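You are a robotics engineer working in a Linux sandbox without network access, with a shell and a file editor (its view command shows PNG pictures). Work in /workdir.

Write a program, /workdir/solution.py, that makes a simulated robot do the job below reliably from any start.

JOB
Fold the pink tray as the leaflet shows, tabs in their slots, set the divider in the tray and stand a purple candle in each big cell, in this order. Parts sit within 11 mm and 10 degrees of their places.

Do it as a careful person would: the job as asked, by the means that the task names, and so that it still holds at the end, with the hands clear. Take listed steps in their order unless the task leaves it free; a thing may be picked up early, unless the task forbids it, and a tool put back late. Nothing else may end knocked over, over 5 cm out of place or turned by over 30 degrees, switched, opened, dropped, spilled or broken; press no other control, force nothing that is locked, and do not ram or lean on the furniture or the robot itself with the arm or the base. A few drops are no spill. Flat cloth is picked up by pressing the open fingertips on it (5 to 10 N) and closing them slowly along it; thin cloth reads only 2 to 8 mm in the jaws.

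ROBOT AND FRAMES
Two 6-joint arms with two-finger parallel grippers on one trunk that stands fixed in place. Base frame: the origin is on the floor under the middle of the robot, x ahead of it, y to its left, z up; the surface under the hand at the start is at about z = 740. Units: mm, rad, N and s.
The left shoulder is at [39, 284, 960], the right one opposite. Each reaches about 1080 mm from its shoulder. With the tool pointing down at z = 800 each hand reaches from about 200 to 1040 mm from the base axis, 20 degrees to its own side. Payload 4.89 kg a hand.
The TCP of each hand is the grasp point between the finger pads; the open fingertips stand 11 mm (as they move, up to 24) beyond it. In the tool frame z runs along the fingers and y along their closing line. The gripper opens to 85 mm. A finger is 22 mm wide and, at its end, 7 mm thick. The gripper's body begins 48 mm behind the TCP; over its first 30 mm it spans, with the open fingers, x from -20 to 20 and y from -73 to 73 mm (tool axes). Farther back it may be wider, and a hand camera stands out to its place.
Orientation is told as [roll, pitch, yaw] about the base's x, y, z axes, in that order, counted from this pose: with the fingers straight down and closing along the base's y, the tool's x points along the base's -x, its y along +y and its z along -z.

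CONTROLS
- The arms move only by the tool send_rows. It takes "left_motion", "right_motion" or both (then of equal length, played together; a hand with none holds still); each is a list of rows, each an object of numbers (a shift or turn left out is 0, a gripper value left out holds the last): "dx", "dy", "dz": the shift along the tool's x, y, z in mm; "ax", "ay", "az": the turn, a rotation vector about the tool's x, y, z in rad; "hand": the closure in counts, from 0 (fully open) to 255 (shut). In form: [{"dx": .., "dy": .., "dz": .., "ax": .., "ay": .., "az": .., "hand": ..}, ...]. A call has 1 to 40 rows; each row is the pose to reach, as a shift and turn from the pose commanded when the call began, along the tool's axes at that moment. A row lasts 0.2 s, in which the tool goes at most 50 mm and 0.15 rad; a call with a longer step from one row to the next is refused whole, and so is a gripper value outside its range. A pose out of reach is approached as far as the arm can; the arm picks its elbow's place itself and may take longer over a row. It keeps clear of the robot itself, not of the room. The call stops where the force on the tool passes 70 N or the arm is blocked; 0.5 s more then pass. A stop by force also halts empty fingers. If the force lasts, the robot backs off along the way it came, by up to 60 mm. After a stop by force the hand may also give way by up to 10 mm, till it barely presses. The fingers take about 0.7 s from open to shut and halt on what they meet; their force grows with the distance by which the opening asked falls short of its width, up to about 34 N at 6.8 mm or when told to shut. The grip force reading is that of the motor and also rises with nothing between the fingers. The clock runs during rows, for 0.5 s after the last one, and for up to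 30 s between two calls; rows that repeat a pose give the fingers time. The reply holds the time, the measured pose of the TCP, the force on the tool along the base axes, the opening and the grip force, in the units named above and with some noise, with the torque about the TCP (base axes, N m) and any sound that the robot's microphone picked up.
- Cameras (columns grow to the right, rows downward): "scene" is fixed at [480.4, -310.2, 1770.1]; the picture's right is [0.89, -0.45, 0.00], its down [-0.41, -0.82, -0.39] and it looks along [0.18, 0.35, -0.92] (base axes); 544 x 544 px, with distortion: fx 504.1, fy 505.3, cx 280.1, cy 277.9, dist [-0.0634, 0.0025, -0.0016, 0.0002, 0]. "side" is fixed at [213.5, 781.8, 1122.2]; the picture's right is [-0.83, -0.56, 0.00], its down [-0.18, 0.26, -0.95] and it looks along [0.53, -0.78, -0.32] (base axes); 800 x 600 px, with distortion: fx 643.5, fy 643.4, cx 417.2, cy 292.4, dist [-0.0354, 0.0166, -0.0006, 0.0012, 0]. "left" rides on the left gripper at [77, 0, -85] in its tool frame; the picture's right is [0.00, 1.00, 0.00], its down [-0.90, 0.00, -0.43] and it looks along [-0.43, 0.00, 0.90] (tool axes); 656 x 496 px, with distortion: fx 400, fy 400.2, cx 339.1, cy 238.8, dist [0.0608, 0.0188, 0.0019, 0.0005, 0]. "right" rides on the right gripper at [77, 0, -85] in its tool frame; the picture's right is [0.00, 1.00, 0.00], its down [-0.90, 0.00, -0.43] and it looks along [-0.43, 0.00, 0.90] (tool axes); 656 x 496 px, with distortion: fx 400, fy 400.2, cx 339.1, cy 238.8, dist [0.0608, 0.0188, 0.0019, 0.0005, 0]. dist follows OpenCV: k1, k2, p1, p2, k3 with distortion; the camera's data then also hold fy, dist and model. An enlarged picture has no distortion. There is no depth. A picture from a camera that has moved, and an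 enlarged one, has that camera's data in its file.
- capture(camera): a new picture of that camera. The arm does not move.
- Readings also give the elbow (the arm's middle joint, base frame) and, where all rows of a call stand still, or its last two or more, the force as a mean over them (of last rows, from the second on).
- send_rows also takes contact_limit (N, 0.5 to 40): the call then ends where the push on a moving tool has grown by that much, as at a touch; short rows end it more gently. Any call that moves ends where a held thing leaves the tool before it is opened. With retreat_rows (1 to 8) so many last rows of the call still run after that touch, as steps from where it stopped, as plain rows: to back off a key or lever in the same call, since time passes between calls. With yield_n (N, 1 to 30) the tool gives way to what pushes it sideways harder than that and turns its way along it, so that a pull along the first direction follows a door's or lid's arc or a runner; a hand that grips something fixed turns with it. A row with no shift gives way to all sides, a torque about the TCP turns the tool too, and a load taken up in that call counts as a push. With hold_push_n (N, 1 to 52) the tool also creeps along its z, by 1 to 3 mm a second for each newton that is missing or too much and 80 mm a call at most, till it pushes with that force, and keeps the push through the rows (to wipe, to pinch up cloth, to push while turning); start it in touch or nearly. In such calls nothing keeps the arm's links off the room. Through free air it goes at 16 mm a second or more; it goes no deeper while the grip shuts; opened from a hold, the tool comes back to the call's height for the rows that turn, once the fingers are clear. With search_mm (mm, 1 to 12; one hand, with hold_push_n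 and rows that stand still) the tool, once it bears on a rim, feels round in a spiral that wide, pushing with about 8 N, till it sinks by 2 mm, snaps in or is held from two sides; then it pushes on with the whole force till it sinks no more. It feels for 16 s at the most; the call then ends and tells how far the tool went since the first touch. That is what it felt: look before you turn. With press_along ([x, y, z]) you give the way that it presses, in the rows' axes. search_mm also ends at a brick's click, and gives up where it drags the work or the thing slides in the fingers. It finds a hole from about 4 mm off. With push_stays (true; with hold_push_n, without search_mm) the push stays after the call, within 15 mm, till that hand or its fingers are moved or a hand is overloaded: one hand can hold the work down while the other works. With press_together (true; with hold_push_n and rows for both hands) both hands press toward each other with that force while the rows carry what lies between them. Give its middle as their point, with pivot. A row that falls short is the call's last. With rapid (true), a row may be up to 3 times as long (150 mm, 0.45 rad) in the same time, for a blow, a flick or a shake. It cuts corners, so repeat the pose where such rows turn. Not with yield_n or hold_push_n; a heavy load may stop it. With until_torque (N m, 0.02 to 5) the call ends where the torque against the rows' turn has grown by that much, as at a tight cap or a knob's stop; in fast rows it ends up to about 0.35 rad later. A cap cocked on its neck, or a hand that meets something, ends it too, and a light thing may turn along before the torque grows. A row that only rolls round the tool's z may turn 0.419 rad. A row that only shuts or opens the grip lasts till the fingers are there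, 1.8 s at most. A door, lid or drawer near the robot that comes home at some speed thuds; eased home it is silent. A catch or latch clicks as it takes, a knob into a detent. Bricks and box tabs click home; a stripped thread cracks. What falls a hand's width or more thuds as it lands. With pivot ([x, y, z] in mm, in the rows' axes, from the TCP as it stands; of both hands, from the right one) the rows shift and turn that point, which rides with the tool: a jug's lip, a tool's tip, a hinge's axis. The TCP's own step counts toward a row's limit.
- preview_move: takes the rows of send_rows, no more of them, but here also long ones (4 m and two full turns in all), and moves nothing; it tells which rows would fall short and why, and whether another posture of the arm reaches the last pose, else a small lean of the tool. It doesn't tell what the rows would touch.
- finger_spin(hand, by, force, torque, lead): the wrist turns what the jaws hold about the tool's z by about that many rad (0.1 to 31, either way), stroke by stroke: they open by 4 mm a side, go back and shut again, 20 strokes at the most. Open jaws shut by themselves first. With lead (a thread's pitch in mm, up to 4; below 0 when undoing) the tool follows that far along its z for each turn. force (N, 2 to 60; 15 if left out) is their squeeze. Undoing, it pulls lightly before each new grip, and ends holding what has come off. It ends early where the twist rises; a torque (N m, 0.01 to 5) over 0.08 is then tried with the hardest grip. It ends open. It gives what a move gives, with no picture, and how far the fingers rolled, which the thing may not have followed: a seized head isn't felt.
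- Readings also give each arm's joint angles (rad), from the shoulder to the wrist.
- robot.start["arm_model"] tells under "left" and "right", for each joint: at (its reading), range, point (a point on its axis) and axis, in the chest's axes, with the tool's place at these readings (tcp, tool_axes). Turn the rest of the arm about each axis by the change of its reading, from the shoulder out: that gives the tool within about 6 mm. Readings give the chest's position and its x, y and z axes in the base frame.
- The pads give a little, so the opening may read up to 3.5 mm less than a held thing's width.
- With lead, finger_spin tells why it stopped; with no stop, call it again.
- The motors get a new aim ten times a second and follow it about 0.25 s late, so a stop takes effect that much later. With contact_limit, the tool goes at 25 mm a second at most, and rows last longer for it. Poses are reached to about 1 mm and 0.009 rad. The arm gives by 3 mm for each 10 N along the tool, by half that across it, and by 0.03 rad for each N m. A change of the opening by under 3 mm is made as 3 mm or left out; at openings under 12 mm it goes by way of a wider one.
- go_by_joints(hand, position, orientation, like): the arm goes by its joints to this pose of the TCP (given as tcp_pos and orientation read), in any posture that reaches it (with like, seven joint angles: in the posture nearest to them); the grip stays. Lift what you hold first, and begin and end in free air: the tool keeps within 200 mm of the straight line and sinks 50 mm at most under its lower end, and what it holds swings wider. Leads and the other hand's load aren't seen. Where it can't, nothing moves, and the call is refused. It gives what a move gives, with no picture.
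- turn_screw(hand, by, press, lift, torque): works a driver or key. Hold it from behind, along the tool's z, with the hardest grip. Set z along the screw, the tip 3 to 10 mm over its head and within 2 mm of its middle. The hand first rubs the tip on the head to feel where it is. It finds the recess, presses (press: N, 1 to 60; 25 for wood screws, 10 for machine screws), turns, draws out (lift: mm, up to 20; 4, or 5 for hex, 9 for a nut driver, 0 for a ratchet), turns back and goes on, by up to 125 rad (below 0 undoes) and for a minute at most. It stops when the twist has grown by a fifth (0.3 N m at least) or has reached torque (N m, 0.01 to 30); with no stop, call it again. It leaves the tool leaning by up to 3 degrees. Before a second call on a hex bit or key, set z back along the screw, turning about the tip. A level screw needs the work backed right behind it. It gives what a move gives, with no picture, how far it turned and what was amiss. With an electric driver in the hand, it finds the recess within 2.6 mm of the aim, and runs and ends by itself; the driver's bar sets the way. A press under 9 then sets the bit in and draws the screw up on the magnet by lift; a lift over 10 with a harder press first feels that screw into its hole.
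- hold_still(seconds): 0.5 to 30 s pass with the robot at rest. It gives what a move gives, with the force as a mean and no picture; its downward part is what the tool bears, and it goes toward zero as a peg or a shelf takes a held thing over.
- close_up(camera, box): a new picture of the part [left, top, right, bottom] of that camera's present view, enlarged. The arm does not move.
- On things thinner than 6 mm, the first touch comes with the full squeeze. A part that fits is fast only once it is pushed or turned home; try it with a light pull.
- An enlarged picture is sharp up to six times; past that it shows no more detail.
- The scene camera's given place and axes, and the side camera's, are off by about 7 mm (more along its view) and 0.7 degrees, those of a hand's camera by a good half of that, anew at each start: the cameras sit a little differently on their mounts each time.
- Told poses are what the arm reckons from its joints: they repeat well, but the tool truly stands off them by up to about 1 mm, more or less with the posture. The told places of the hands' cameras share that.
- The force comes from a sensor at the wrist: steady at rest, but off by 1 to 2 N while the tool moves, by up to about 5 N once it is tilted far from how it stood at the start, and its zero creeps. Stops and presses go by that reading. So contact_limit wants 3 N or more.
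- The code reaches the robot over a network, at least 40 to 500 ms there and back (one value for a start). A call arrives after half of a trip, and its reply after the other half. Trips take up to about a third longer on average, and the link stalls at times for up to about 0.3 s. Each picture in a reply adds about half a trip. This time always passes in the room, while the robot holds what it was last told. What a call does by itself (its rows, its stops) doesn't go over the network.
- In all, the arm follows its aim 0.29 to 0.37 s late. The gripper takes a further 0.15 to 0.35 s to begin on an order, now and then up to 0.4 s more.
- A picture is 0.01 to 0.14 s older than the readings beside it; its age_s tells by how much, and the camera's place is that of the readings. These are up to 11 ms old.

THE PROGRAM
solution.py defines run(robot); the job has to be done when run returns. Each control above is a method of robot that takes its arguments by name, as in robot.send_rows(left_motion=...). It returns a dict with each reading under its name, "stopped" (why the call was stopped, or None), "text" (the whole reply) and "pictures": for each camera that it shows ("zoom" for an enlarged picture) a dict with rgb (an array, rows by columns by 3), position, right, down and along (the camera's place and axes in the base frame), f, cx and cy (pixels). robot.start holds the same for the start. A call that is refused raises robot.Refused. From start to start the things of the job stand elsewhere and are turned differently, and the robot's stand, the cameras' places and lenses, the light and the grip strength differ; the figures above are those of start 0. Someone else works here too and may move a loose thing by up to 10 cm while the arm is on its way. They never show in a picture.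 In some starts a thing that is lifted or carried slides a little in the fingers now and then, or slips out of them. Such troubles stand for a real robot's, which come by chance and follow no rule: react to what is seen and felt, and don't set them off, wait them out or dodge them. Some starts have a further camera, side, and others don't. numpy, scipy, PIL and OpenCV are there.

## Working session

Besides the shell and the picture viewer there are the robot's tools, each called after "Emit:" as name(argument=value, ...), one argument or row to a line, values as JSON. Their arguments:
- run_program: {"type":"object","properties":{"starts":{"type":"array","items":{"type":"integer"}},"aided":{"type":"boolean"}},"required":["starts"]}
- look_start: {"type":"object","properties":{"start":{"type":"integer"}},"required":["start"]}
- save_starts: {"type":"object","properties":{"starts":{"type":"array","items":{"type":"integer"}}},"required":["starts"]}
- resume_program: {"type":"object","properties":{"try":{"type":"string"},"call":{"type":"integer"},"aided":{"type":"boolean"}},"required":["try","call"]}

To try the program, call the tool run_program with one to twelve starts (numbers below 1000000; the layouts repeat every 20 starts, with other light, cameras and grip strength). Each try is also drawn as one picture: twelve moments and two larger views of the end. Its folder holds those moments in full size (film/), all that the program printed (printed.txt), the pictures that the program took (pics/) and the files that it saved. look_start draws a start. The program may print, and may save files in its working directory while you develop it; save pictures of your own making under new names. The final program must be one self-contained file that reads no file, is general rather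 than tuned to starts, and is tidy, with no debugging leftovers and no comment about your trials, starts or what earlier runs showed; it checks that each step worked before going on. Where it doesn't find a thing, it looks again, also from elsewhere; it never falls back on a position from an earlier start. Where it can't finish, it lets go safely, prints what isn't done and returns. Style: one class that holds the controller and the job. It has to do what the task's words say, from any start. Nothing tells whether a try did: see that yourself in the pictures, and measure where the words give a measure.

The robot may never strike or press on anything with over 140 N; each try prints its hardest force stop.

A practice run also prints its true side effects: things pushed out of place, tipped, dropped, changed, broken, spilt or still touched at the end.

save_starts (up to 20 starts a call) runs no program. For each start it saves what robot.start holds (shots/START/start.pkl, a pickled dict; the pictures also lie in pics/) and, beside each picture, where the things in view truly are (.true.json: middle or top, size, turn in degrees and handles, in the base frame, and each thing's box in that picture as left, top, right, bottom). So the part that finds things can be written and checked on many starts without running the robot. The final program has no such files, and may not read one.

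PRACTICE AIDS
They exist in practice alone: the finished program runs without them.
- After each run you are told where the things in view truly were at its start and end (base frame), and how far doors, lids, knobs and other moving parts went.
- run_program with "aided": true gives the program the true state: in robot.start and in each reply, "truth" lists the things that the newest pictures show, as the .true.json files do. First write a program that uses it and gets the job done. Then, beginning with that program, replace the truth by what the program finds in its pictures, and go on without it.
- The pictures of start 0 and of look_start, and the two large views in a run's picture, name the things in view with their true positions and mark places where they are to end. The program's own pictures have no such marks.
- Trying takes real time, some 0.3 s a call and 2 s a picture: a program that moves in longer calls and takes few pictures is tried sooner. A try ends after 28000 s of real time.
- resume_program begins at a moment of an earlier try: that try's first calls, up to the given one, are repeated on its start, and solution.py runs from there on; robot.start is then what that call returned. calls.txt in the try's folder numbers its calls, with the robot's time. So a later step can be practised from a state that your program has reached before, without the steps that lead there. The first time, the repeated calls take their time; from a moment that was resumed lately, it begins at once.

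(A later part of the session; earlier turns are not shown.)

Emit:
run_program(
  starts=[0,13,4,14,2,19],
  aided=true,
)

```text
start 0: the program ran to its end; ended at 773 s after 332 calls; force stops 0; side effects: none; picture: runs/041_start0/film.png
truly, at the start (base frame, mm): pink tray middle [688.0, 191.0, 741.0], turned -152.0 degrees; card divider middle [616.0, -213.0, 762.0], turned 67.0 degrees; blossom candle middle [796.0, -60.0, 773.0], turned -64.0 degrees; blossom candle middle [826.0, -200.0, 766.0], turned -106.0 degrees; blossom candle middle [749.0, -224.0, 773.0], turned 178.0 degrees; pink tray front wall middle [651.0, 261.0, 741.0], turned to -0.0 degrees (shut 90.0, open 0.0); pink tray right outer wall middle [591.0, 140.0, 741.0], turned to 0.0 degrees (shut 90.0, open 0.0); pink tray right front ear middle [556.0, 209.0, 741.0], turned to -0.0 degrees (shut 90.0, open 0.0); pink tray back wall middle [725.0, 121.0, 741.0], turned to -0.0 degrees (shut 90.0, open 0.0); pink tray right wall top middle [569.0, 127.0, 741.0], turned to -0.0 degrees (shut 90.0, open 0.0); pink tray right back ear middle [630.0, 72.0, 741.0], turned to -0.0 degrees (shut 90.0, open 0.0); pink tray right inner wall middle [546.0, 116.0, 741.0], turned to -0.0 degrees (shut 90.0, open 0.0); pink tray left outer wall middle [785.0, 242.0, 741.0], turned to 0.0 degrees (shut 90.0, open 0.0); pink tray left front ear middle [746.0, 310.0, 741.0], turned to -0.0 degrees (shut 90.0, open 0.0); candle board middle [697.0, -131.0, 746.0], turned -89.0 degrees; pink tray left wall top middle [807.0, 255.0, 741.0], turned to -0.0 degrees (shut 90.0, open 0.0)
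truly, at the end (base frame, mm): pink tray middle [603.0, 109.0, 741.0], turned -170.0 degrees; card divider middle [602.0, 110.0, 751.0], turned -170.0 degrees; blossom candle middle [657.0, 119.0, 762.0], turned -80.0 degrees; blossom candle middle [550.0, 100.0, 762.0], turned -100.0 degrees; blossom candle middle [603.0, 110.0, 762.0], turned 172.0 degrees; candle board middle [697.0, -131.0, 746.0], turned -89.0 degrees; pink tray front wall middle [594.0, 165.0, 765.0], turned to 89.3 degrees (shut 90.0, open 0.0)
truly, parts that move: pink tray front wall turns from 90 (shut) to 0 (open) degrees: -0 at the start, -0 to 141.2 on the way, 89.3 at the end; pink tray right outer wall turns from 90 (shut) to 0 (open) degrees: 0 at the start, -0.4 to 90.5 on the way, 89.5 at the end; pink tray right front ear turns from 90 (shut) to 0 (open) degrees: -0 at the start, -7.7 to 155.8 on the way, 89.5 at the end; pink tray back wall turns from 90 (shut) to 0 (open) degrees: -0 at the start, -0 to 138.6 on the way, 89.3 at the end; pink tray right wall top turns from 90 (shut) to 0 (open) degrees: -0 at the start, -0.1 to 102.2 on the way, 95.8 at the end; pink tray right back ear turns from 90 (shut) to 0 (open) degrees: -0 at the start, -2.6 to 152.1 on the way, 89.5 at the end; pink tray right inner wall turns from 90 (shut) to 0 (open) degrees: -0 at the start, -0 to 105.9 on the way, 84.6 at the end; pink tray left outer wall turns from 90 (shut) to 0 (open) degrees: 0 at the start, -0.1 to 90.5 on the way, 89.4 at the end
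The job is done.

start 13: the program ran to its end; ended at 845 s after 486 calls; force stops 0; side effects: none; picture: runs/041_start13/film.png
truly, at the start (base frame, mm): pink tray middle [698.0, 264.0, 741.0], turned -85.0 degrees; card divider middle [577.0, -66.0, 762.0], turned 43.0 degrees; blossom candle middle [751.0, -76.0, 773.0], turned 26.0 degrees; blossom candle middle [690.0, -183.0, 773.0], turned -40.0 degrees; blossom candle middle [807.0, -199.0, 759.0], turned -103.0 degrees; pink tray front wall middle [619.0, 256.0, 741.0], turned to -0.0 degrees (shut 90.0, open 0.0); pink tray back wall middle [777.0, 271.0, 741.0], turned to -0.0 degrees (shut 90.0, open 0.0); pink tray left outer wall middle [688.0, 373.0, 741.0], turned to 0.0 degrees (shut 90.0, open 0.0); pink tray right outer wall middle [708.0, 155.0, 741.0], turned to 0.0 degrees (shut 90.0, open 0.0); pink tray left front ear middle [610.0, 364.0, 741.0], turned to -0.0 degrees (shut 90.0, open 0.0); pink tray right front ear middle [631.0, 149.0, 741.0], turned to -0.0 degrees (shut 90.0, open 0.0); pink tray left wall top middle [685.0, 399.0, 741.0], turned to -0.0 degrees (shut 90.0, open 0.0); pink tray right wall top middle [711.0, 129.0, 741.0], turned to -0.0 degrees (shut 90.0, open 0.0); pink tray left back ear middle [766.0, 378.0, 741.0], turned to 0.0 degrees (shut 90.0, open 0.0); pink tray right back ear middle [786.0, 164.0, 741.0], turned to -0.0 degrees (shut 90.0, open 0.0); candle board middle [684.0, -103.0, 746.0], turned -103.0 degrees
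truly, at the end (base frame, mm): pink tray middle [579.0, 175.0, 741.0], turned 1.0 degrees; card divider middle [580.0, 175.0, 751.0], turned 0.0 degrees; blossom candle middle [634.0, 175.0, 762.0], turned 0.0 degrees; blossom candle middle [580.0, 176.0, 762.0], turned -59.0 degrees; blossom candle middle [807.0, -199.0, 759.0], turned -103.0 degrees; candle board middle [684.0, -103.0, 746.0], turned -103.0 degrees; pink tray left back ear middle [495.0, 207.0, 763.0], turned to 89.5 degrees (shut 90.0, open 0.0); pink tray back wall middle [579.0, 232.0, 765.0], turned to 89.3 degrees (shut 90.0, open 0.0)
truly, parts that move: pink tray front wall turns from 90 (shut) to 0 (open) degrees: -0 at the start, -0 to 139.3 on the way, 89.3 at the end; pink tray back wall turns from 90 (shut) to 0 (open) degrees: -0 at the start, -0 to 138.7 on the way, 89.3 at the end; pink tray left outer wall turns from 90 (shut) to 0 (open) degrees: 0 at the start, 0 to 90.7 on the way, 89.5 at the end; pink tray right outer wall turns from 90 (shut) to 0 (open) degrees: 0 at the start, -0.1 to 90.6 on the way, 89.4 at the end; pink tray left front ear turns from 90 (shut) to 0 (open) degrees: -0 at the start, -3.9 to 154.1 on the way, 89.5 at the end; pink tray right front ear turns from 90 (shut) to 0 (open) degrees: -0 at the start, -3.9 to 157.9 on the way, 89.5 at the end; pink tray left wall top turns from 90 (shut) to 0 (open) degrees: -0 at the start, -0 to 95.1 on the way, 95 at the end; pink tray right wall top turns from 90 (shut) to 0 (open) degrees: -0 at the start, -0 to 93 on the way, 91.6 at the end
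move candle: a pose was out of reach
move candle: a pose was out of reach
move candle: a pose was out of reach
move candle: a pose was out of reach
move candle: a pose was out of reach
move candle: a pose was out of reach
put in candles: 1 of the big cells have no candle
Not done: standing the candles in it.

start 4: the program ran to its end; ended at 1042 s after 566 calls; force stops 0; side effects: none; picture: runs/041_start4/film.png
truly, at the start (base frame, mm): pink tray middle [633.0, 324.0, 741.0], turned 41.0 degrees; card divider middle [579.0, -103.0, 762.0], turned -40.0 degrees; blossom candle middle [708.0, 13.0, 773.0], turned -38.0 degrees; blossom candle middle [808.0, 4.0, 759.0], turned -80.0 degrees; blossom candle middle [738.0, -148.0, 759.0], turned -175.0 degrees; pink tray back wall middle [581.0, 384.0, 741.0], turned to -0.0 degrees (shut 90.0, open 0.0); pink tray right back ear middle [663.0, 453.0, 741.0], turned to -0.0 degrees (shut 90.0, open 0.0); pink tray right outer wall middle [716.0, 396.0, 741.0], turned to 0.0 degrees (shut 90.0, open 0.0); pink tray left back ear middle [501.0, 312.0, 741.0], turned to 0.0 degrees (shut 90.0, open 0.0); pink tray right wall top middle [735.0, 413.0, 741.0], turned to -0.0 degrees (shut 90.0, open 0.0); pink tray front wall middle [685.0, 264.0, 741.0], turned to -0.0 degrees (shut 90.0, open 0.0); pink tray left outer wall middle [550.0, 252.0, 741.0], turned to 0.0 degrees (shut 90.0, open 0.0); pink tray right inner wall middle [754.0, 429.0, 741.0], turned to -0.0 degrees (shut 90.0, open 0.0); pink tray right front ear middle [765.0, 336.0, 741.0], turned to -0.0 degrees (shut 90.0, open 0.0); pink tray left wall top middle [531.0, 235.0, 741.0], turned to -0.0 degrees (shut 90.0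, open 0.0); pink tray left front ear middle [603.0, 195.0, 741.0], turned to -0.0 degrees (shut 90.0, open 0.0)
truly, at the end (base frame, mm): pink tray middle [572.0, 230.0, 741.0], turned 3.0 degrees; card divider middle [573.0, 230.0, 751.0], turned 3.0 degrees; blossom candle middle [627.0, 234.0, 762.0], turned -6.0 degrees; blossom candle middle [574.0, 230.0, 762.0], turned 171.0 degrees; blossom candle middle [518.0, 226.0, 762.0], turned 131.0 degrees; pink tray back wall middle [569.0, 287.0, 765.0], turned to 89.4 degrees (shut 90.0, open 0.0); pink tray left back ear middle [487.0, 257.0, 763.0], turned to 89.5 degrees (shut 90.0, open 0.0)
truly, parts that move: pink tray back wall turns from 90 (shut) to 0 (open) degrees: -0 at the start, -0 to 140.2 on the way, 89.4 at the end; pink tray right back ear turns from 90 (shut) to 0 (open) degrees: -0 at the start, -5.8 to 153.5 on the way, 89.5 at the end; pink tray right outer wall turns from 90 (shut) to 0 (open) degrees: 0 at the start, -0.1 to 90.5 on the way, 89.4 at the end; pink tray left back ear turns from 90 (shut) to 0 (open) degrees: 0 at the start, -5.8 to 154.2 on the way, 89.5 at the end; pink tray right wall top turns from 90 (shut) to 0 (open) degrees: -0 at the start, -0 to 92 on the way, 90.4 at the end; pink tray front wall turns from 90 (shut) to 0 (open) degrees: -0 at the start, -0 to 138.6 on the way, 89.4 at the end; pink tray left outer wall turns from 90 (shut) to 0 (open) degrees: 0 at the start, 0 to 90.6 on the way, 89.5 at the end; pink tray right inner wall turns from 90 (shut) to 0 (open) degrees: -0 at the start, -0 to 126.7 on the way, 88.7 at the end
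move candle: the fingers missed it
move candle: it has been moved
The job is done.

start 14: the program ran to its end; ended at 714 s after 262 calls; force stops 5, the hardest at 77 N; side effects: none; picture: runs/041_start14/film.png
truly, at the start (base frame, mm): pink tray middle [702.0, 345.0, 741.0], turned -54.0 degrees; card divider middle [608.0, -24.0, 762.0], turned -76.0 degrees; blossom candle middle [777.0, 89.0, 773.0], turned 27.0 degrees; blossom candle middle [733.0, -7.0, 773.0], turned 120.0 degrees; blossom candle middle [827.0, -121.0, 766.0], turned 22.0 degrees; pink tray left front ear middle [575.0, 385.0, 741.0], turned to -0.0 degrees (shut 90.0, open 0.0); pink tray front wall middle [638.0, 298.0, 741.0], turned to -0.0 degrees (shut 90.0, open 0.0); pink tray left outer wall middle [637.0, 433.0, 741.0], turned to 0.0 degrees (shut 90.0, open 0.0); pink tray left wall top middle [622.0, 454.0, 741.0], turned to -0.0 degrees (shut 90.0, open 0.0); pink tray left inner wall middle [607.0, 474.0, 741.0], turned to -0.0 degrees (shut 90.0, open 0.0); pink tray right front ear middle [703.0, 212.0, 741.0], turned to -0.0 degrees (shut 90.0, open 0.0); candle board middle [714.0, -18.0, 746.0], turned -82.0 degrees; pink tray left back ear middle [701.0, 478.0, 741.0], turned to 0.0 degrees (shut 90.0, open 0.0); pink tray right outer wall middle [767.0, 257.0, 741.0], turned to 0.0 degrees (shut 90.0, open 0.0); pink tray back wall middle [766.0, 392.0, 741.0], turned to -0.0 degrees (shut 90.0, open 0.0); pink tray right wall top middle [782.0, 236.0, 741.0], turned to -0.0 degrees (shut 90.0, open 0.0)
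truly, at the end (base frame, mm): pink tray middle [583.0, 267.0, 741.0], turned 6.0 degrees; card divider middle [608.0, -24.0, 762.0], turned -76.0 degrees; blossom candle middle [777.0, 89.0, 773.0], turned 27.0 degrees; blossom candle middle [733.0, -7.0, 773.0], turned 120.0 degrees; blossom candle middle [827.0, -121.0, 766.0], turned 22.0 degrees; pink tray back wall middle [577.0, 325.0, 765.0], turned to 82.9 degrees (shut 90.0, open 0.0); pink tray left back ear middle [494.0, 292.0, 766.0], turned to 84.4 degrees (shut 90.0, open 0.0)
truly, parts that move: pink tray left front ear turns from 90 (shut) to 0 (open) degrees: -0 at the start, -6 to 157.9 on the way, 86.2 at the end; pink tray front wall turns from 90 (shut) to 0 (open) degrees: -0 at the start, -0 to 140.3 on the way, 83 at the end; pink tray left outer wall turns from 90 (shut) to 0 (open) degrees: 0 at the start, -1.3 to 2.1 on the way, -1.3 at the end; pink tray left wall top turns from 90 (shut) to 0 (open) degrees: -0 at the start, -0.1 to -0 on the way, -0.1 at the end; pink tray left inner wall turns from 90 (shut) to 0 (open) degrees: -0 at the start, -0.1 to -0 on the way, -0.1 at the end; pink tray right front ear turns from 90 (shut) to 0 (open) degrees: -0 at the start, -6 to 153.4 on the way, 84.9 at the end; pink tray left back ear turns from 90 (shut) to 0 (open) degrees: 0 at the start, -2.9 to 154.6 on the way, 84.4 at the end; pink tray right outer wall turns from 90 (shut) to 0 (open) degrees: 0 at the start, -12.2 to 90.5 on the way, 54.5 at the end
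fold ears: stopped in row 3 (left hand): the force on the tool passed its limit at 70 N (the readings are from after the stop); the commanded pose is now the measured one
close end: stopped in row 21 (right hand): the force on the tool passed its limit at 70 N (the readings are from after the stop); the commanded pose is now the measured one
close end: stopped in row 16 (left hand): the force on the tool passed its limit at 73 N (the readings are from after the stop); the commanded pose is now the measured one
close end: stopped in row 16 (left hand): the force on the tool passed its limit at 77 N (the readings are from after the stop); the commanded pose is now the measured one
close end: stopped in row 16 (left hand): the force on the tool passed its limit at 75 N (the readings are from after the stop); the commanded pose is now the measured one
make tray: "close end" failed five times
Not done: folding the tray, setting the divider in it, standing the candles in it.

start 2: the program ran to its end; ended at 646 s after 314 calls; force stops 0; side effects: none; picture: runs/041_start2/film.png
truly, at the start (base frame, mm): pink tray middle [704.0, 226.0, 741.0], turned 158.0 degrees; card divider middle [727.0, -240.0, 762.0], turned -59.0 degrees; blossom candle middle [788.0, -54.0, 773.0], turned 16.0 degrees; blossom candle middle [809.0, -136.0, 773.0], turned -50.0 degrees; blossom candle middle [635.0, -116.0, 773.0], turned -130.0 degrees; pink tray right back ear middle [575.0, 194.0, 741.0], turned to -0.0 degrees (shut 90.0, open 0.0); candle board middle [743.0, -160.0, 746.0], turned -70.0 degrees; pink tray right wall top middle [579.0, 276.0, 741.0], turned to -0.0 degrees (shut 90.0, open 0.0); pink tray right outer wall middle [602.0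, 267.0, 741.0], turned to 0.0 degrees (shut 90.0, open 0.0); pink tray right inner wall middle [555.0, 286.0, 741.0], turned to -0.0 degrees (shut 90.0, open 0.0); pink tray back wall middle [674.0, 152.0, 741.0], turned to -0.0 degrees (shut 90.0, open 0.0); pink tray right front ear middle [633.0, 338.0, 741.0], turned to -0.0 degrees (shut 90.0, open 0.0); pink tray front wall middle [734.0, 300.0, 741.0], turned to -0.0 degrees (shut 90.0, open 0.0); pink tray left back ear middle [775.0, 113.0, 741.0], turned to 0.0 degrees (shut 90.0, open 0.0); pink tray left outer wall middle [806.0, 185.0, 741.0], turned to 0.0 degrees (shut 90.0, open 0.0); pink tray left wall top middle [830.0, 175.0, 741.0], turned to -0.0 degrees (shut 90.0, open 0.0)
truly, at the end (base frame, mm): pink tray middle [605.0, 80.0, 741.0], turned -167.0 degrees; card divider middle [605.0, 81.0, 751.0], turned 13.0 degrees; blossom candle middle [606.0, 81.0, 762.0], turned 3.0 degrees; blossom candle middle [554.0, 68.0, 762.0], turned -58.0 degrees; blossom candle middle [659.0, 94.0, 762.0], turned -145.0 degrees; pink tray right back ear middle [531.0, 30.0, 763.0], turned to 89.5 degrees (shut 90.0, open 0.0); candle board middle [743.0, -160.0, 746.0], turned -70.0 degrees; pink tray right wall top middle [523.0, 61.0, 788.0], turned to 94.8 degrees (shut 90.0, open 0.0); pink tray front wall middle [592.0, 135.0, 765.0], turned to 89.4 degrees (shut 90.0, open 0.0)
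truly, parts that move: pink tray right back ear turns from 90 (shut) to 0 (open) degrees: -0 at the start, -3.2 to 152.9 on the way, 89.5 at the end; pink tray right wall top turns from 90 (shut) to 0 (open) degrees: -0 at the start, -0 to 96.3 on the way, 94.8 at the end; pink tray right outer wall turns from 90 (shut) to 0 (open) degrees: 0 at the start, -0.4 to 90.7 on the way, 89.4 at the end; pink tray right inner wall turns from 90 (shut) to 0 (open) degrees: -0 at the start, -0 to 133.4 on the way, 84.3 at the end; pink tray back wall turns from 90 (shut) to 0 (open) degrees: -0 at the start, -0 to 138.9 on the way, 89.4 at the end; pink tray right front ear turns from 90 (shut) to 0 (open) degrees: -0 at the start, -7 to 153.1 on the way, 89.5 at the end; pink tray front wall turns from 90 (shut) to 0 (open) degrees: -0 at the start, -0 to 140.8 on the way, 89.4 at the end; pink tray left back ear turns from 90 (shut) to 0 (open) degrees: 0 at the start, -3.2 to 154.2 on the way, 89.5 at the end
The job is done.

start 19: the program ran to its end; ended at 861 s after 351 calls; force stops 0; side effects: none; picture: runs/041_start19/film.png
truly, at the start (base frame, mm): pink tray middle [626.0, 205.0, 741.0], turned 107.0 degrees; card divider middle [562.0, -24.0, 759.0], turned 104.0 degrees; blossom candle middle [783.0, 14.0, 759.0], turned 170.0 degrees; blossom candle middle [736.0, -128.0, 773.0], turned -69.0 degrees; blossom candle middle [775.0, -198.0, 773.0], turned -71.0 degrees; pink tray right outer wall middle [594.0, 310.0, 741.0], turned to 0.0 degrees (shut 90.0, open 0.0); pink tray right front ear middle [669.0, 331.0, 741.0], turned to -0.0 degrees (shut 90.0, open 0.0); pink tray right wall top middle [587.0, 334.0, 741.0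], turned to -0.0 degrees (shut 90.0, open 0.0); pink tray front wall middle [702.0, 228.0, 741.0], turned to -0.0 degrees (shut 90.0, open 0.0); pink tray right inner wall middle [579.0, 359.0, 741.0], turned to -0.0 degrees (shut 90.0, open 0.0); pink tray right back ear middle [520.0, 285.0, 741.0], turned to -0.0 degrees (shut 90.0, open 0.0); pink tray back wall middle [550.0, 182.0, 741.0], turned to -0.0 degrees (shut 90.0, open 0.0); pink tray left outer wall middle [658.0, 100.0, 741.0], turned to 0.0 degrees (shut 90.0, open 0.0); pink tray left front ear middle [732.0, 125.0, 741.0], turned to -0.0 degrees (shut 90.0, open 0.0); candle board middle [666.0, -129.0, 746.0], turned -89.0 degrees; pink tray left wall top middle [666.0, 75.0, 741.0], turned to -0.0 degrees (shut 90.0, open 0.0)
truly, at the end (base frame, mm): pink tray middle [576.0, 244.0, 741.0], turned -166.0 degrees; card divider middle [576.0, 243.0, 751.0], turned 14.0 degrees; blossom candle middle [630.0, 257.0, 762.0], turned 45.0 degrees; blossom candle middle [577.0, 244.0, 762.0], turned -78.0 degrees; blossom candle middle [524.0, 231.0, 762.0], turned -75.0 degrees; candle board middle [666.0, -129.0, 746.0], turned -89.0 degrees; pink tray front wall middle [563.0, 299.0, 765.0], turned to 89.4 degrees (shut 90.0, open 0.0)
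truly, parts that move: pink tray right outer wall turns from 90 (shut) to 0 (open) degrees: 0 at the start, -0.1 to 90.7 on the way, 89.4 at the end; pink tray right front ear turns from 90 (shut) to 0 (open) degrees: -0 at the start, -2.9 to 153.4 on the way, 89.5 at the end; pink tray right wall top turns from 90 (shut) to 0 (open) degrees: -0 at the start, -0 to 93 on the way, 91.5 at the end; pink tray front wall turns from 90 (shut) to 0 (open) degrees: -0 at the start, -0 to 138.7 on the way, 89.4 at the end; pink tray right inner wall turns from 90 (shut) to 0 (open) degrees: -0 at the start, -0.2 to 130.6 on the way, 87.6 at the end; pink tray right back ear turns from 90 (shut) to 0 (open) degrees: -0 at the start, -4.6 to 155.4 on the way, 89.5 at the end; pink tray back wall turns from 90 (shut) to 0 (open) degrees: -0 at the start, -0 to 139.6 on the way, 89.4 at the end; pink tray left outer wall turns from 90 (shut) to 0 (open) degrees: 0 at the start, -0.1 to 90.5 on the way, 89.4 at the end
The job is done.
```

```bash
cd /workdir; echo ---14; cut -c1-220 runs/041_start14/log.txt; echo ---13; cut -c1-220 runs/041_start13/log.txt | sed -n '/put_in_divider/,$p' | head -90
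```

```text
---14
   0 >> make_tray
   6 survey div [605.7 -21.3 765. ] cand [ 826. -114.] [740.   2.] [784.  86.]
   6 edge 486.0 goal [605. 230.   0.] fault -12
  14 card l [698.6 348.6] -53.7  sh0.63 @702,345,741/-54
  29 card l [622.  261.7] -14.9  sh0.58 @616,259,741/-14
  43 card l [607.6 238.1] -3.7  sh0.64 @601,234,741/-3
  58 card l [606.1 235. ] -2.6  sh0.63 @600,232,741/-2
  77 calib 4 [601.4 232.2] -1.86 [ 2.5 -0.1  9.9] [ 0.  -0.6 -0.2] sh0.86 @600,232,741/-2
  98 calib 4 [599.5 232. ] -1.44 [-6.3 -2.2  3.9] [ 0.3  0.3 -0.6] sh0.83 @600,232,741/-2
 102 insp [601.1 232.3] -1.7  sh0.81 @600,232,741/-2 clk 0
 102 >> raise_wall 1
 152 insp [601.6 232.1] -1.6 8 0 0 0 0 0 0 0 0 0 sh0.85 @601,231,741/-2 bw=8 clk 0
 152 >> raise_wall 1
 205 insp [601.6 231.6] -1.4 85 0 0 0 0 0 0 0 0 0 sh0.88 @602,231,741/-2 bw=83 lbe=-1 rbe=-1 clk 0
 205 >> raise_wall -1
 255 insp [603.2 231.9] -1.5 85 0 0 0 0 0 0 0 0 0 sh0.85 @603,232,741/-2 bw=82 fw=1 lbe=-1 rbe=-1 clk 0
 255 >> raise_wall -1
 305 insp [604.4 233.1] -1.6 86 87 0 0 0 0 0 0 0 0 sh0.85 @604,233,741/-2 bw=82 fw=84 lbe=-1 lfe=-1 rbe=-1 rfe=-1 clk 0
 305 >> fold_ears -1
 324 STOP ['right'] stopped in row 3 (left hand): the force on the tool passed its limit at 70 N (the readings are from after the 
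 324 !! fold_ears stopped in row 3 (left hand): the force on the tool passed its limit at 70 N (the readings are from after the stop); the commanded pose is now the mea
 331 card lr [591.  265.6] 5.6 85 86 0 0 87 20 0 0 0 0 sh0.67 @589,266,741/5 bw=82 fw=84 lbe=-1 lfe=-1 rbe=-1 rfe=7 riw=1 rwt=1
 331 insp [590.6 265.5] 5.6 85 86 0 0 7 0 0 0 0 0 sh0.77 @589,266,741/5 bw=82 fw=84 lbe=-1 lfe=-1 rbe=-1 rfe=7 riw=1 rwt=1 clk 0
 331 >> fold_ears -1
 340 card r [589.9 262.3] 7.0 83 80 0 0 7 0 0 0 0 0 sh0.44 @589,266,741/5 bw=82 fw=84 lbe=-1 lfe=-1 rbe=-1 rfe=7 riw=1 rwt=1
 380 insp [591.2 266.8] 5.5 85 82 0 0 84 87 0 0 0 0 sh0.78 @590,266,741/5 bw=82 fw=78 lbe=-1 lfe=87 rbe=-1 rfe=85 rwt=1 clk 0
 380 >> fold_ears 1
 430 insp [591.9 265.7] 5.5 83 83 87 87 84 88 0 0 0 0 sh0.81 @591,266,741/5 bw=80 fw=78 lbe=85 lfe=87 low=1 rbe=84 rfe=85 rwt=1 clk 0
 430 >> close_end 1
 476 STOP ['left'] stopped in row 21 (right hand): the force on the tool passed its limit at 70 N (the readings are from after th
 478 !! close_end stopped in row 21 (right hand): the force on the tool passed its limit at 70 N (the readings are from after the stop); the commanded pose is now the m
 484 card lr [594.2 267.5] 5.8 84 83 87 87 85 86 44 0 85 0 sh0.68 @593,267,741/5 bw=80 fw=80 lbe=85 lfe=87 rbe=85 rfe=85 riw=73 row=50 rwt=7
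 484 insp [594. 267.] 5.8 83 84 87 87 85 86 51 0 40 0 sh0.77 @593,267,741/5 bw=80 fw=80 lbe=85 lfe=87 rbe=85 rfe=85 riw=73 row=50 rwt=7 clk 0
 484 >> close_end 1
 512 STOP ['left'] stopped in row 16 (left hand): the force on the tool passed its limit at 73 N (the readings are from after the
 515 !! close_end stopped in row 16 (left hand): the force on the tool passed its limit at 73 N (the readings are from after the stop); the commanded pose is now the me
 521 card lr [595.7 268.1] 5.8 87 86 87 87 85 86 44 0 85 0 sh0.66 @595,267,741/5 bw=83 fw=84 lbe=85 lfe=86 rbe=85 rfe=85 riw=73 row=50 rwt=7
 521 insp [595.7 267.9] 5.7 86 87 87 87 85 86 51 0 40 0 sh0.77 @595,267,741/5 bw=83 fw=84 lbe=85 lfe=86 rbe=85 rfe=85 riw=73 row=50 rwt=7 clk 0
 521 >> close_end 1
 548 STOP ['left'] stopped in row 16 (left hand): the force on the tool passed its limit at 77 N (the readings are from after the
 551 !! close_end stopped in row 16 (left hand): the force on the tool passed its limit at 77 N (the readings are from after the stop); the commanded pose is now the me
 557 insp [596.8 268.8] 5.9 86 87 87 87 85 86 52 0 40 0 sh0.74 @596,268,741/5 bw=83 fw=84 lbe=85 lfe=86 rbe=85 rfe=85 riw=73 row=50 rwt=7 clk 0
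 557 >> close_end 1
 584 STOP ['left'] stopped in row 16 (left hand): the force on the tool passed its limit at 75 N (the readings are from after the
 587 !! close_end stopped in row 16 (left hand): the force on the tool passed its limit at 75 N (the readings are from after the stop); the commanded pose is now the me
 593 insp [597.9 269.8] 5.6 87 86 87 87 85 86 52 0 40 0 sh0.78 @597,269,741/5 bw=83 fw=82 lbe=85 lfe=86 rbe=85 rfe=85 riw=73 row=50 rwt=7 clk 0
 593 >> close_end 1
 641 STOP ['right'] a pose was out of reach
 705 insp [584.  267.3] 6.6 86 86 87 87 85 86 55 0 54 0 sh0.79 @583,267,741/6 bw=83 fw=83 lbe=84 lfe=86 low=-1 rbe=85 rfe=85 riw=73 row=54 rwt=35 clk 0
 705 !! make_tray "close end" failed five times
 705 >> park left 267.2589891417462
 710 >> park right 267.2589891417462
---13
 477 >> put_in_divider
 477 >> survey False
 487 survey div [575.1 -63.8 753.5] cand [750. -76.] [ 694. -180.] [ 798. -194.]
 487 >> set_divider
 505 divider [577.0, -66.0, 762.0] err[-0.9  0.5 -2.2] tilt 11/11 dyaw -0.9 sh0.44
 505  pose left [553.4 -81.8 778.2] wrist [-0.2  0.   1. ] cam [-0.7  0.7 -0.2] clear 9
 524 card l [579.7 174.6] -0.1 91 91 91 91 91 91 91 91 91 91 sh0.68 @579,175,741/1 bw=89 fw=89 lbe=90 lfe=90 liw=86 low=90 lwt=95 rfe=90 riw=88 row=89 rwt=92
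 524  divfit [ 0.9 -1.5 -1.2] [578.0, 174.0, 815.0] err[ 0.4 -0.5 -2.7] tilt 1/0 dyaw -1.0 sh0.78
 531  lower left -1.6 [ 0.2 -0.2  0.8]
 536 >> check_divider
 546  divfit [ 0.6 -0.3  0.6] [580.0, 175.0, 751.0] err[-0.9  0.5  0.1] tilt 0/0 dyaw -0.4 sh0.92
 546 >> put_in_candles
 554 survey div [576.1 -65.5 759.8] cand [750. -74.] [ 694. -180.] [ 800. -194.]
 554 >> move_candle [750. -74. 766.] 0
 568 candle [751.0, -76.0, 773.0] err[ 0.6 -0.1 -0.4] tilt 1/0 h9 sh0.67
 568  pose right [751.5 -76.1 795.6] wrist [-0. -0.  1.] cam [-0.9 -0.4  0. ] clear 21
 573  recheck [ 0.3 -0.4  0. ] [751.0, -76.0, 773.0] err[ 0.9 -0.5 -0.4] tilt 1/0 h9 sh0.84 w58.0
 585  recheck [ 1.  -1.4 -3. ] [631.0, 175.0, 835.0] err[ 0.6 -1.1 -4. ] tilt 1/0 h-17 sh0.74 w39.5
 585  divfit [ 3.4 -1.4  0. ] [580.0, 175.0, 751.0] err[ 1.  -1.6 -0.5] tilt 0/0 dyaw 0.9 sh0.88
 591  lower right -3.2 [0.1 0.2 2. ]
 604 survey div [576.1 -65.5 759.8] cand [630. 174.] [ 694. -180.] [ 798. -194.]
 604 filled 0 [ 2.8  0.1 22. ] t0
 604 >> move_candle [ 694. -180.  766.] 1
 618 candle [690.0, -183.0, 773.0] err[ 0.2  0.1 -0.2] tilt 1/0 h-40 sh0.67
 618  pose right [ 690.1 -182.8  795.8] wrist [-0. -0.  1.] cam [-0.9 -0.4  0. ] clear 22
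 623  recheck [ 0.4 -0.3  0. ] [690.0, -183.0, 773.0] err[ 0.5 -0.2 -0.2] tilt 1/0 h-40 sh0.83 w57.2
 635  recheck [ 0.2 -1.7 -2. ] [577.0, 174.0, 834.0] err[ 0.7 -1.1 -2. ] tilt 1/0 h-60 sh0.76 w39.5
 635  divfit [ 2.2 -0.5  0. ] [580.0, 175.0, 751.0] err[ 0.2 -1.  -0.5] tilt 0/0 dyaw 0.9 sh0.93
 642  lower right -2.1 [ 0.1 -0.3  2.8]
 654 survey div [576.1 -65.5 759.8] cand [630. 176.] [576. 176.] [ 800. -194.]
 654 filled 0 [ 3.   0.1 22. ] t0
 654 filled 1 [ 2.3  1.4 22. ] t0
 654 >> move_candle [ 800. -194.  766.] 2
 668 candle [807.0, -199.0, 759.0] err[ 0.2  0.1 -0.7] tilt 90/88 h-13 sh0.67
 668  no reach right [ 812.3 -200.1  769.1] [ 0.5 -0.1  0.9] 8 right hand would fall short: row 6, 7, 8 (row 6: joint 6 at its end (1 is at the shoulder); short by 1.0 mm and 0.995 rad; another
 668  no reach right [ 815.7 -200.9  775.2] [ 0.5 -0.1  0.9] 8 right hand would fall short: row 6, 7, 8 (row 6: joint 6 at its end (1 is at the shoulder); short by 2.0 mm and 0.995 rad; another
 668  no reach right [ 810.4 -199.7  770. ] [ 0.3 -0.1  0.9] 8 right hand would fall short: row 6, 7, 8 (row 6: joint 6 at its end (1 is at the shoulder); short by 1.0 mm and 1.012 rad; another
 668  no reach right [ 812.7 -200.2  776.6] [ 0.3 -0.1  0.9] 8 right hand would fall short: row 6, 7, 8 (row 6: joint 6 at its end (1 is at the shoulder); short by 1.0 mm and 1.012 rad; another
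 668  no reach right [ 808.3 -199.2  770.6] [ 0.2 -0.   1. ] 8 right hand would fall short: row 6, 7, 8 (row 6: joint 6 at its end (1 is at the shoulder); short by 1.0 mm and 1.012 rad; another
 668  no reach right [ 809.5 -199.5  777.5] [ 0.2 -0.   1. ] 8 right hand would fall short: row 6, 7, 8 (row 6: joint 6 at its end (1 is at the shoulder); short by 1.0 mm and 1.012 rad; another
 668  no reach right [ 806.2 -198.7  770.8] [-0. -0.  1.] 7 right hand would fall short: row 5, 6, 7 (row 5: joint 6 at its end (1 is at the shoulder); short by 1.0 mm and 1.1 rad; another p
 668  no reach right [ 806.2 -198.7  777.8] [-0. -0.  1.] 7 right hand would fall short: row 5, 6, 7 (row 5: joint 6 at its end (1 is at the shoulder); short by 1.0 mm and 1.1 rad; another p
 668  no reach right [ 804.1 -198.2  770.6] [-0.2  0.   1. ] 8 right hand would fall short: row 6, 7, 8 (row 6: joint 6 at its end (1 is at the shoulder); short by 1.0 mm and 1.012 rad; another
 668  no reach right [ 802.9 -198.   777.5] [-0.2  0.   1. ] 8 right hand would fall short: row 6, 7, 8 (row 6: joint 6 at its end (1 is at the shoulder); short by 1.0 mm and 1.012 rad; another
 668  pose right [ 812.3 -200.1  769.1] wrist [ 0.5 -0.1  0.9] cam [-0.8  0.2  0.5] clear 6
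 674 STOP ['right'] a pose was out of reach
 674 !! move_candle a pose was out of reach
 676 STOP ['right'] a pose was out of reach
 686 survey div [576.1 -65.5 759.8] cand [630. 176.] [576. 176.] [ 798. -194.]
 686 filled 0 [ 3.5 -0.4 22. ] t0
 686 filled 1 [ 2.7  0.7 22. ] t0
 686 >> move_candle [ 798. -194.  766.] 2
 699 candle [807.0, -199.0, 759.0] err[ 0.9 -0.1 -0.9] tilt 92/88 h-12 sh0.62
 699  no reach right [ 813.  -200.2  769. ] [ 0.5 -0.1  0.9] 8 right hand would fall short: row 6, 7, 8 (row 6: joint 6 at its end (1 is at the shoulder); short by 2.0 mm and 0.995 rad; another
 699  no reach right [ 816.4 -200.9  775. ] [ 0.5 -0.1  0.9] 8 right hand would fall short: row 6, 7, 8 (row 6: joint 6 at its end (1 is at the shoulder); short by 2.0 mm and 0.995 rad; another
 699  no reach right [ 811.1 -199.8  769.9] [ 0.3 -0.1  0.9] 8 right hand would fall short: row 6, 7, 8 (row 6: joint 6 at its end (1 is at the shoulder); short by 1.0 mm and 1.012 rad; another
 699  no reach right [ 813.4 -200.3  776.5] [ 0.3 -0.1  0.9] 8 right hand would fall short: row 6, 7, 8 (row 6: joint 6 at its end (1 is at the shoulder); short by 1.0 mm and 1.012 rad; another
 699  no reach right [ 809.  -199.3  770.4] [ 0.2 -0.   1. ] 8 right hand would fall short: row 6, 7, 8 (row 6: joint 6 at its end (1 is at the shoulder); short by 1.0 mm and 1.012 rad; another
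 699  no reach right [ 810.2 -199.6  777.3] [ 0.2 -0.   1. ] 8 right hand would fall short: row 6, 7, 8 (row 6: joint 6 at its end (1 is at the shoulder); short by 1.0 mm and 1.012 rad; another
 699  no reach right [ 806.9 -198.9  770.6] [-0. -0.  1.] 7 right hand would fall short: row 5, 6, 7 (row 5: joint 6 at its end (1 is at the shoulder); short by 2.0 mm and 1.1 rad; another p
 699  no reach right [ 806.9 -198.9  777.6] [-0. -0.  1.] 7 right hand would fall short: row 5, 6, 7 (row 5: joint 6 at its end (1 is at the shoulder); short by 2.0 mm and 1.1 rad; another p
 699  no reach right [ 804.8 -198.4  770.4] [-0.2  0.   1. ] 8 right hand would fall short: row 6, 7, 8 (row 6: joint 6 at its end (1 is at the shoulder); short by 1.0 mm and 1.012 rad; another
 699  no reach right [ 803.6 -198.2  777.3] [-0.2  0.   1. ] 8 right hand would fall short: row 6, 7, 8 (row 6: joint 6 at its end (1 is at the shoulder); short by 1.0 mm and 1.012 rad; another
 699  pose right [ 813.  -200.2  769. ] wrist [ 0.5 -0.1  0.9] cam [-0.8  0.2  0.5] clear 5
 705 STOP ['right'] a pose was out of reach
 705 !! move_candle a pose was out of reach
 706 STOP ['right'] a pose was out of reach
 717 survey div [576.1 -65.5 759.8] cand [630. 176.] [576. 176.] [ 796. -194.]
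 717 filled 0 [ 3.5 -0.4 22. ] t0
 717 filled 1 [ 2.7  0.7 22. ] t0
 717 >> move_candle [ 796. -194.  766.] 2
 730 candle [807.0, -199.0, 759.0] err[-0.   0.3 -0.4] tilt 89/88 h-13 sh0.65
 730  no reach right [ 812.1 -199.9  769.4] [ 0.5 -0.1  0.9] 8 right hand would fall short: row 6, 7, 8 (row 6: joint 6 at its end (1 is at the shoulder); short by 1.0 mm and 1.012 rad; another
 730  no reach right [ 815.5 -200.7  775.5] [ 0.5 -0.1  0.9] 8 right hand would fall short: row 6, 7, 8 (row 6: joint 6 at its end (1 is at the shoulder); short by 1.0 mm and 0.995 rad; another
 730  no reach right [ 810.2 -199.5  770.4] [ 0.3 -0.1  0.9] 8 right hand would fall short: row 6, 7, 8 (row 6: joint 6 at its end (1 is at the shoulder); short by 1.0 mm and 1.012 rad; another
 730  no reach right [ 812.5 -200.   776.9] [ 0.3 -0.1  0.9] 8 right hand would fall short: row 6, 7, 8 (row 6: joint 6 at its end (1 is at the shoulder); short by 1.0 mm and 1.012 rad; another
 730  no reach right [ 808.1 -199.   770.9] [ 0.2 -0.   1. ] 8 right hand would fall short: row 6, 7, 8 (row 6: joint 6 at its end (1 is at the shoulder); short by 1.0 mm and 1.03 rad; another 
 730  no reach right [ 809.3 -199.3  777.8] [ 0.2 -0.   1. ] 8 right hand would fall short: row 6, 7, 8 (row 6: joint 6 at its end (1 is at the shoulder); short by 1.0 mm and 1.03 rad; another 
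 730  no reach right [ 806.  -198.5  771.1] [-0. -0.  1.] 7 right hand would fall short: row 5, 6, 7 (row 5: joint 6 at its end (1 is at the shoulder); short by 1.0 mm and 1.117 rad; another
 730  no reach right [ 806.  -198.5  778.1] [-0. -0.  1.] 7 right hand would fall short: row 5, 6, 7 (row 5: joint 6 at its end (1 is at the shoulder); short by 1.0 mm and 1.117 rad; another
 730  no reach right [ 803.9 -198.   770.9] [-0.2  0.   1. ] 8 right hand would fall short: row 6, 7, 8 (row 6: joint 6 at its end (1 is at the shoulder); short by 1.0 mm and 1.012 rad; another
 730  no reach right [ 802.7 -197.7  777.8] [-0.2  0.   1. ] 8 right hand would fall short: row 6, 7, 8 (row 6: joint 6 at its end (1 is at the shoulder); short by 1.0 mm and 1.012 rad; another
 730  pose right [ 812.1 -199.9  769.4] wrist [ 0.5 -0.1  0.9] cam [-0.8  0.2  0.5] clear 6
 736 STOP ['right'] a pose was out of reach
 736 !! move_candle a pose was out of reach
 738 STOP ['right'] a pose was out of reach
 748 survey div [576.1 -65.5 759.8] cand [630. 176.] [576. 176.] [ 798. -194.]
 748 filled 0 [ 3.5 -0.4 22. ] t0
 748 filled 1 [ 2.7  0.7 22. ] t0
 748 >> move_candle [ 798. -194.  766.] 2
```

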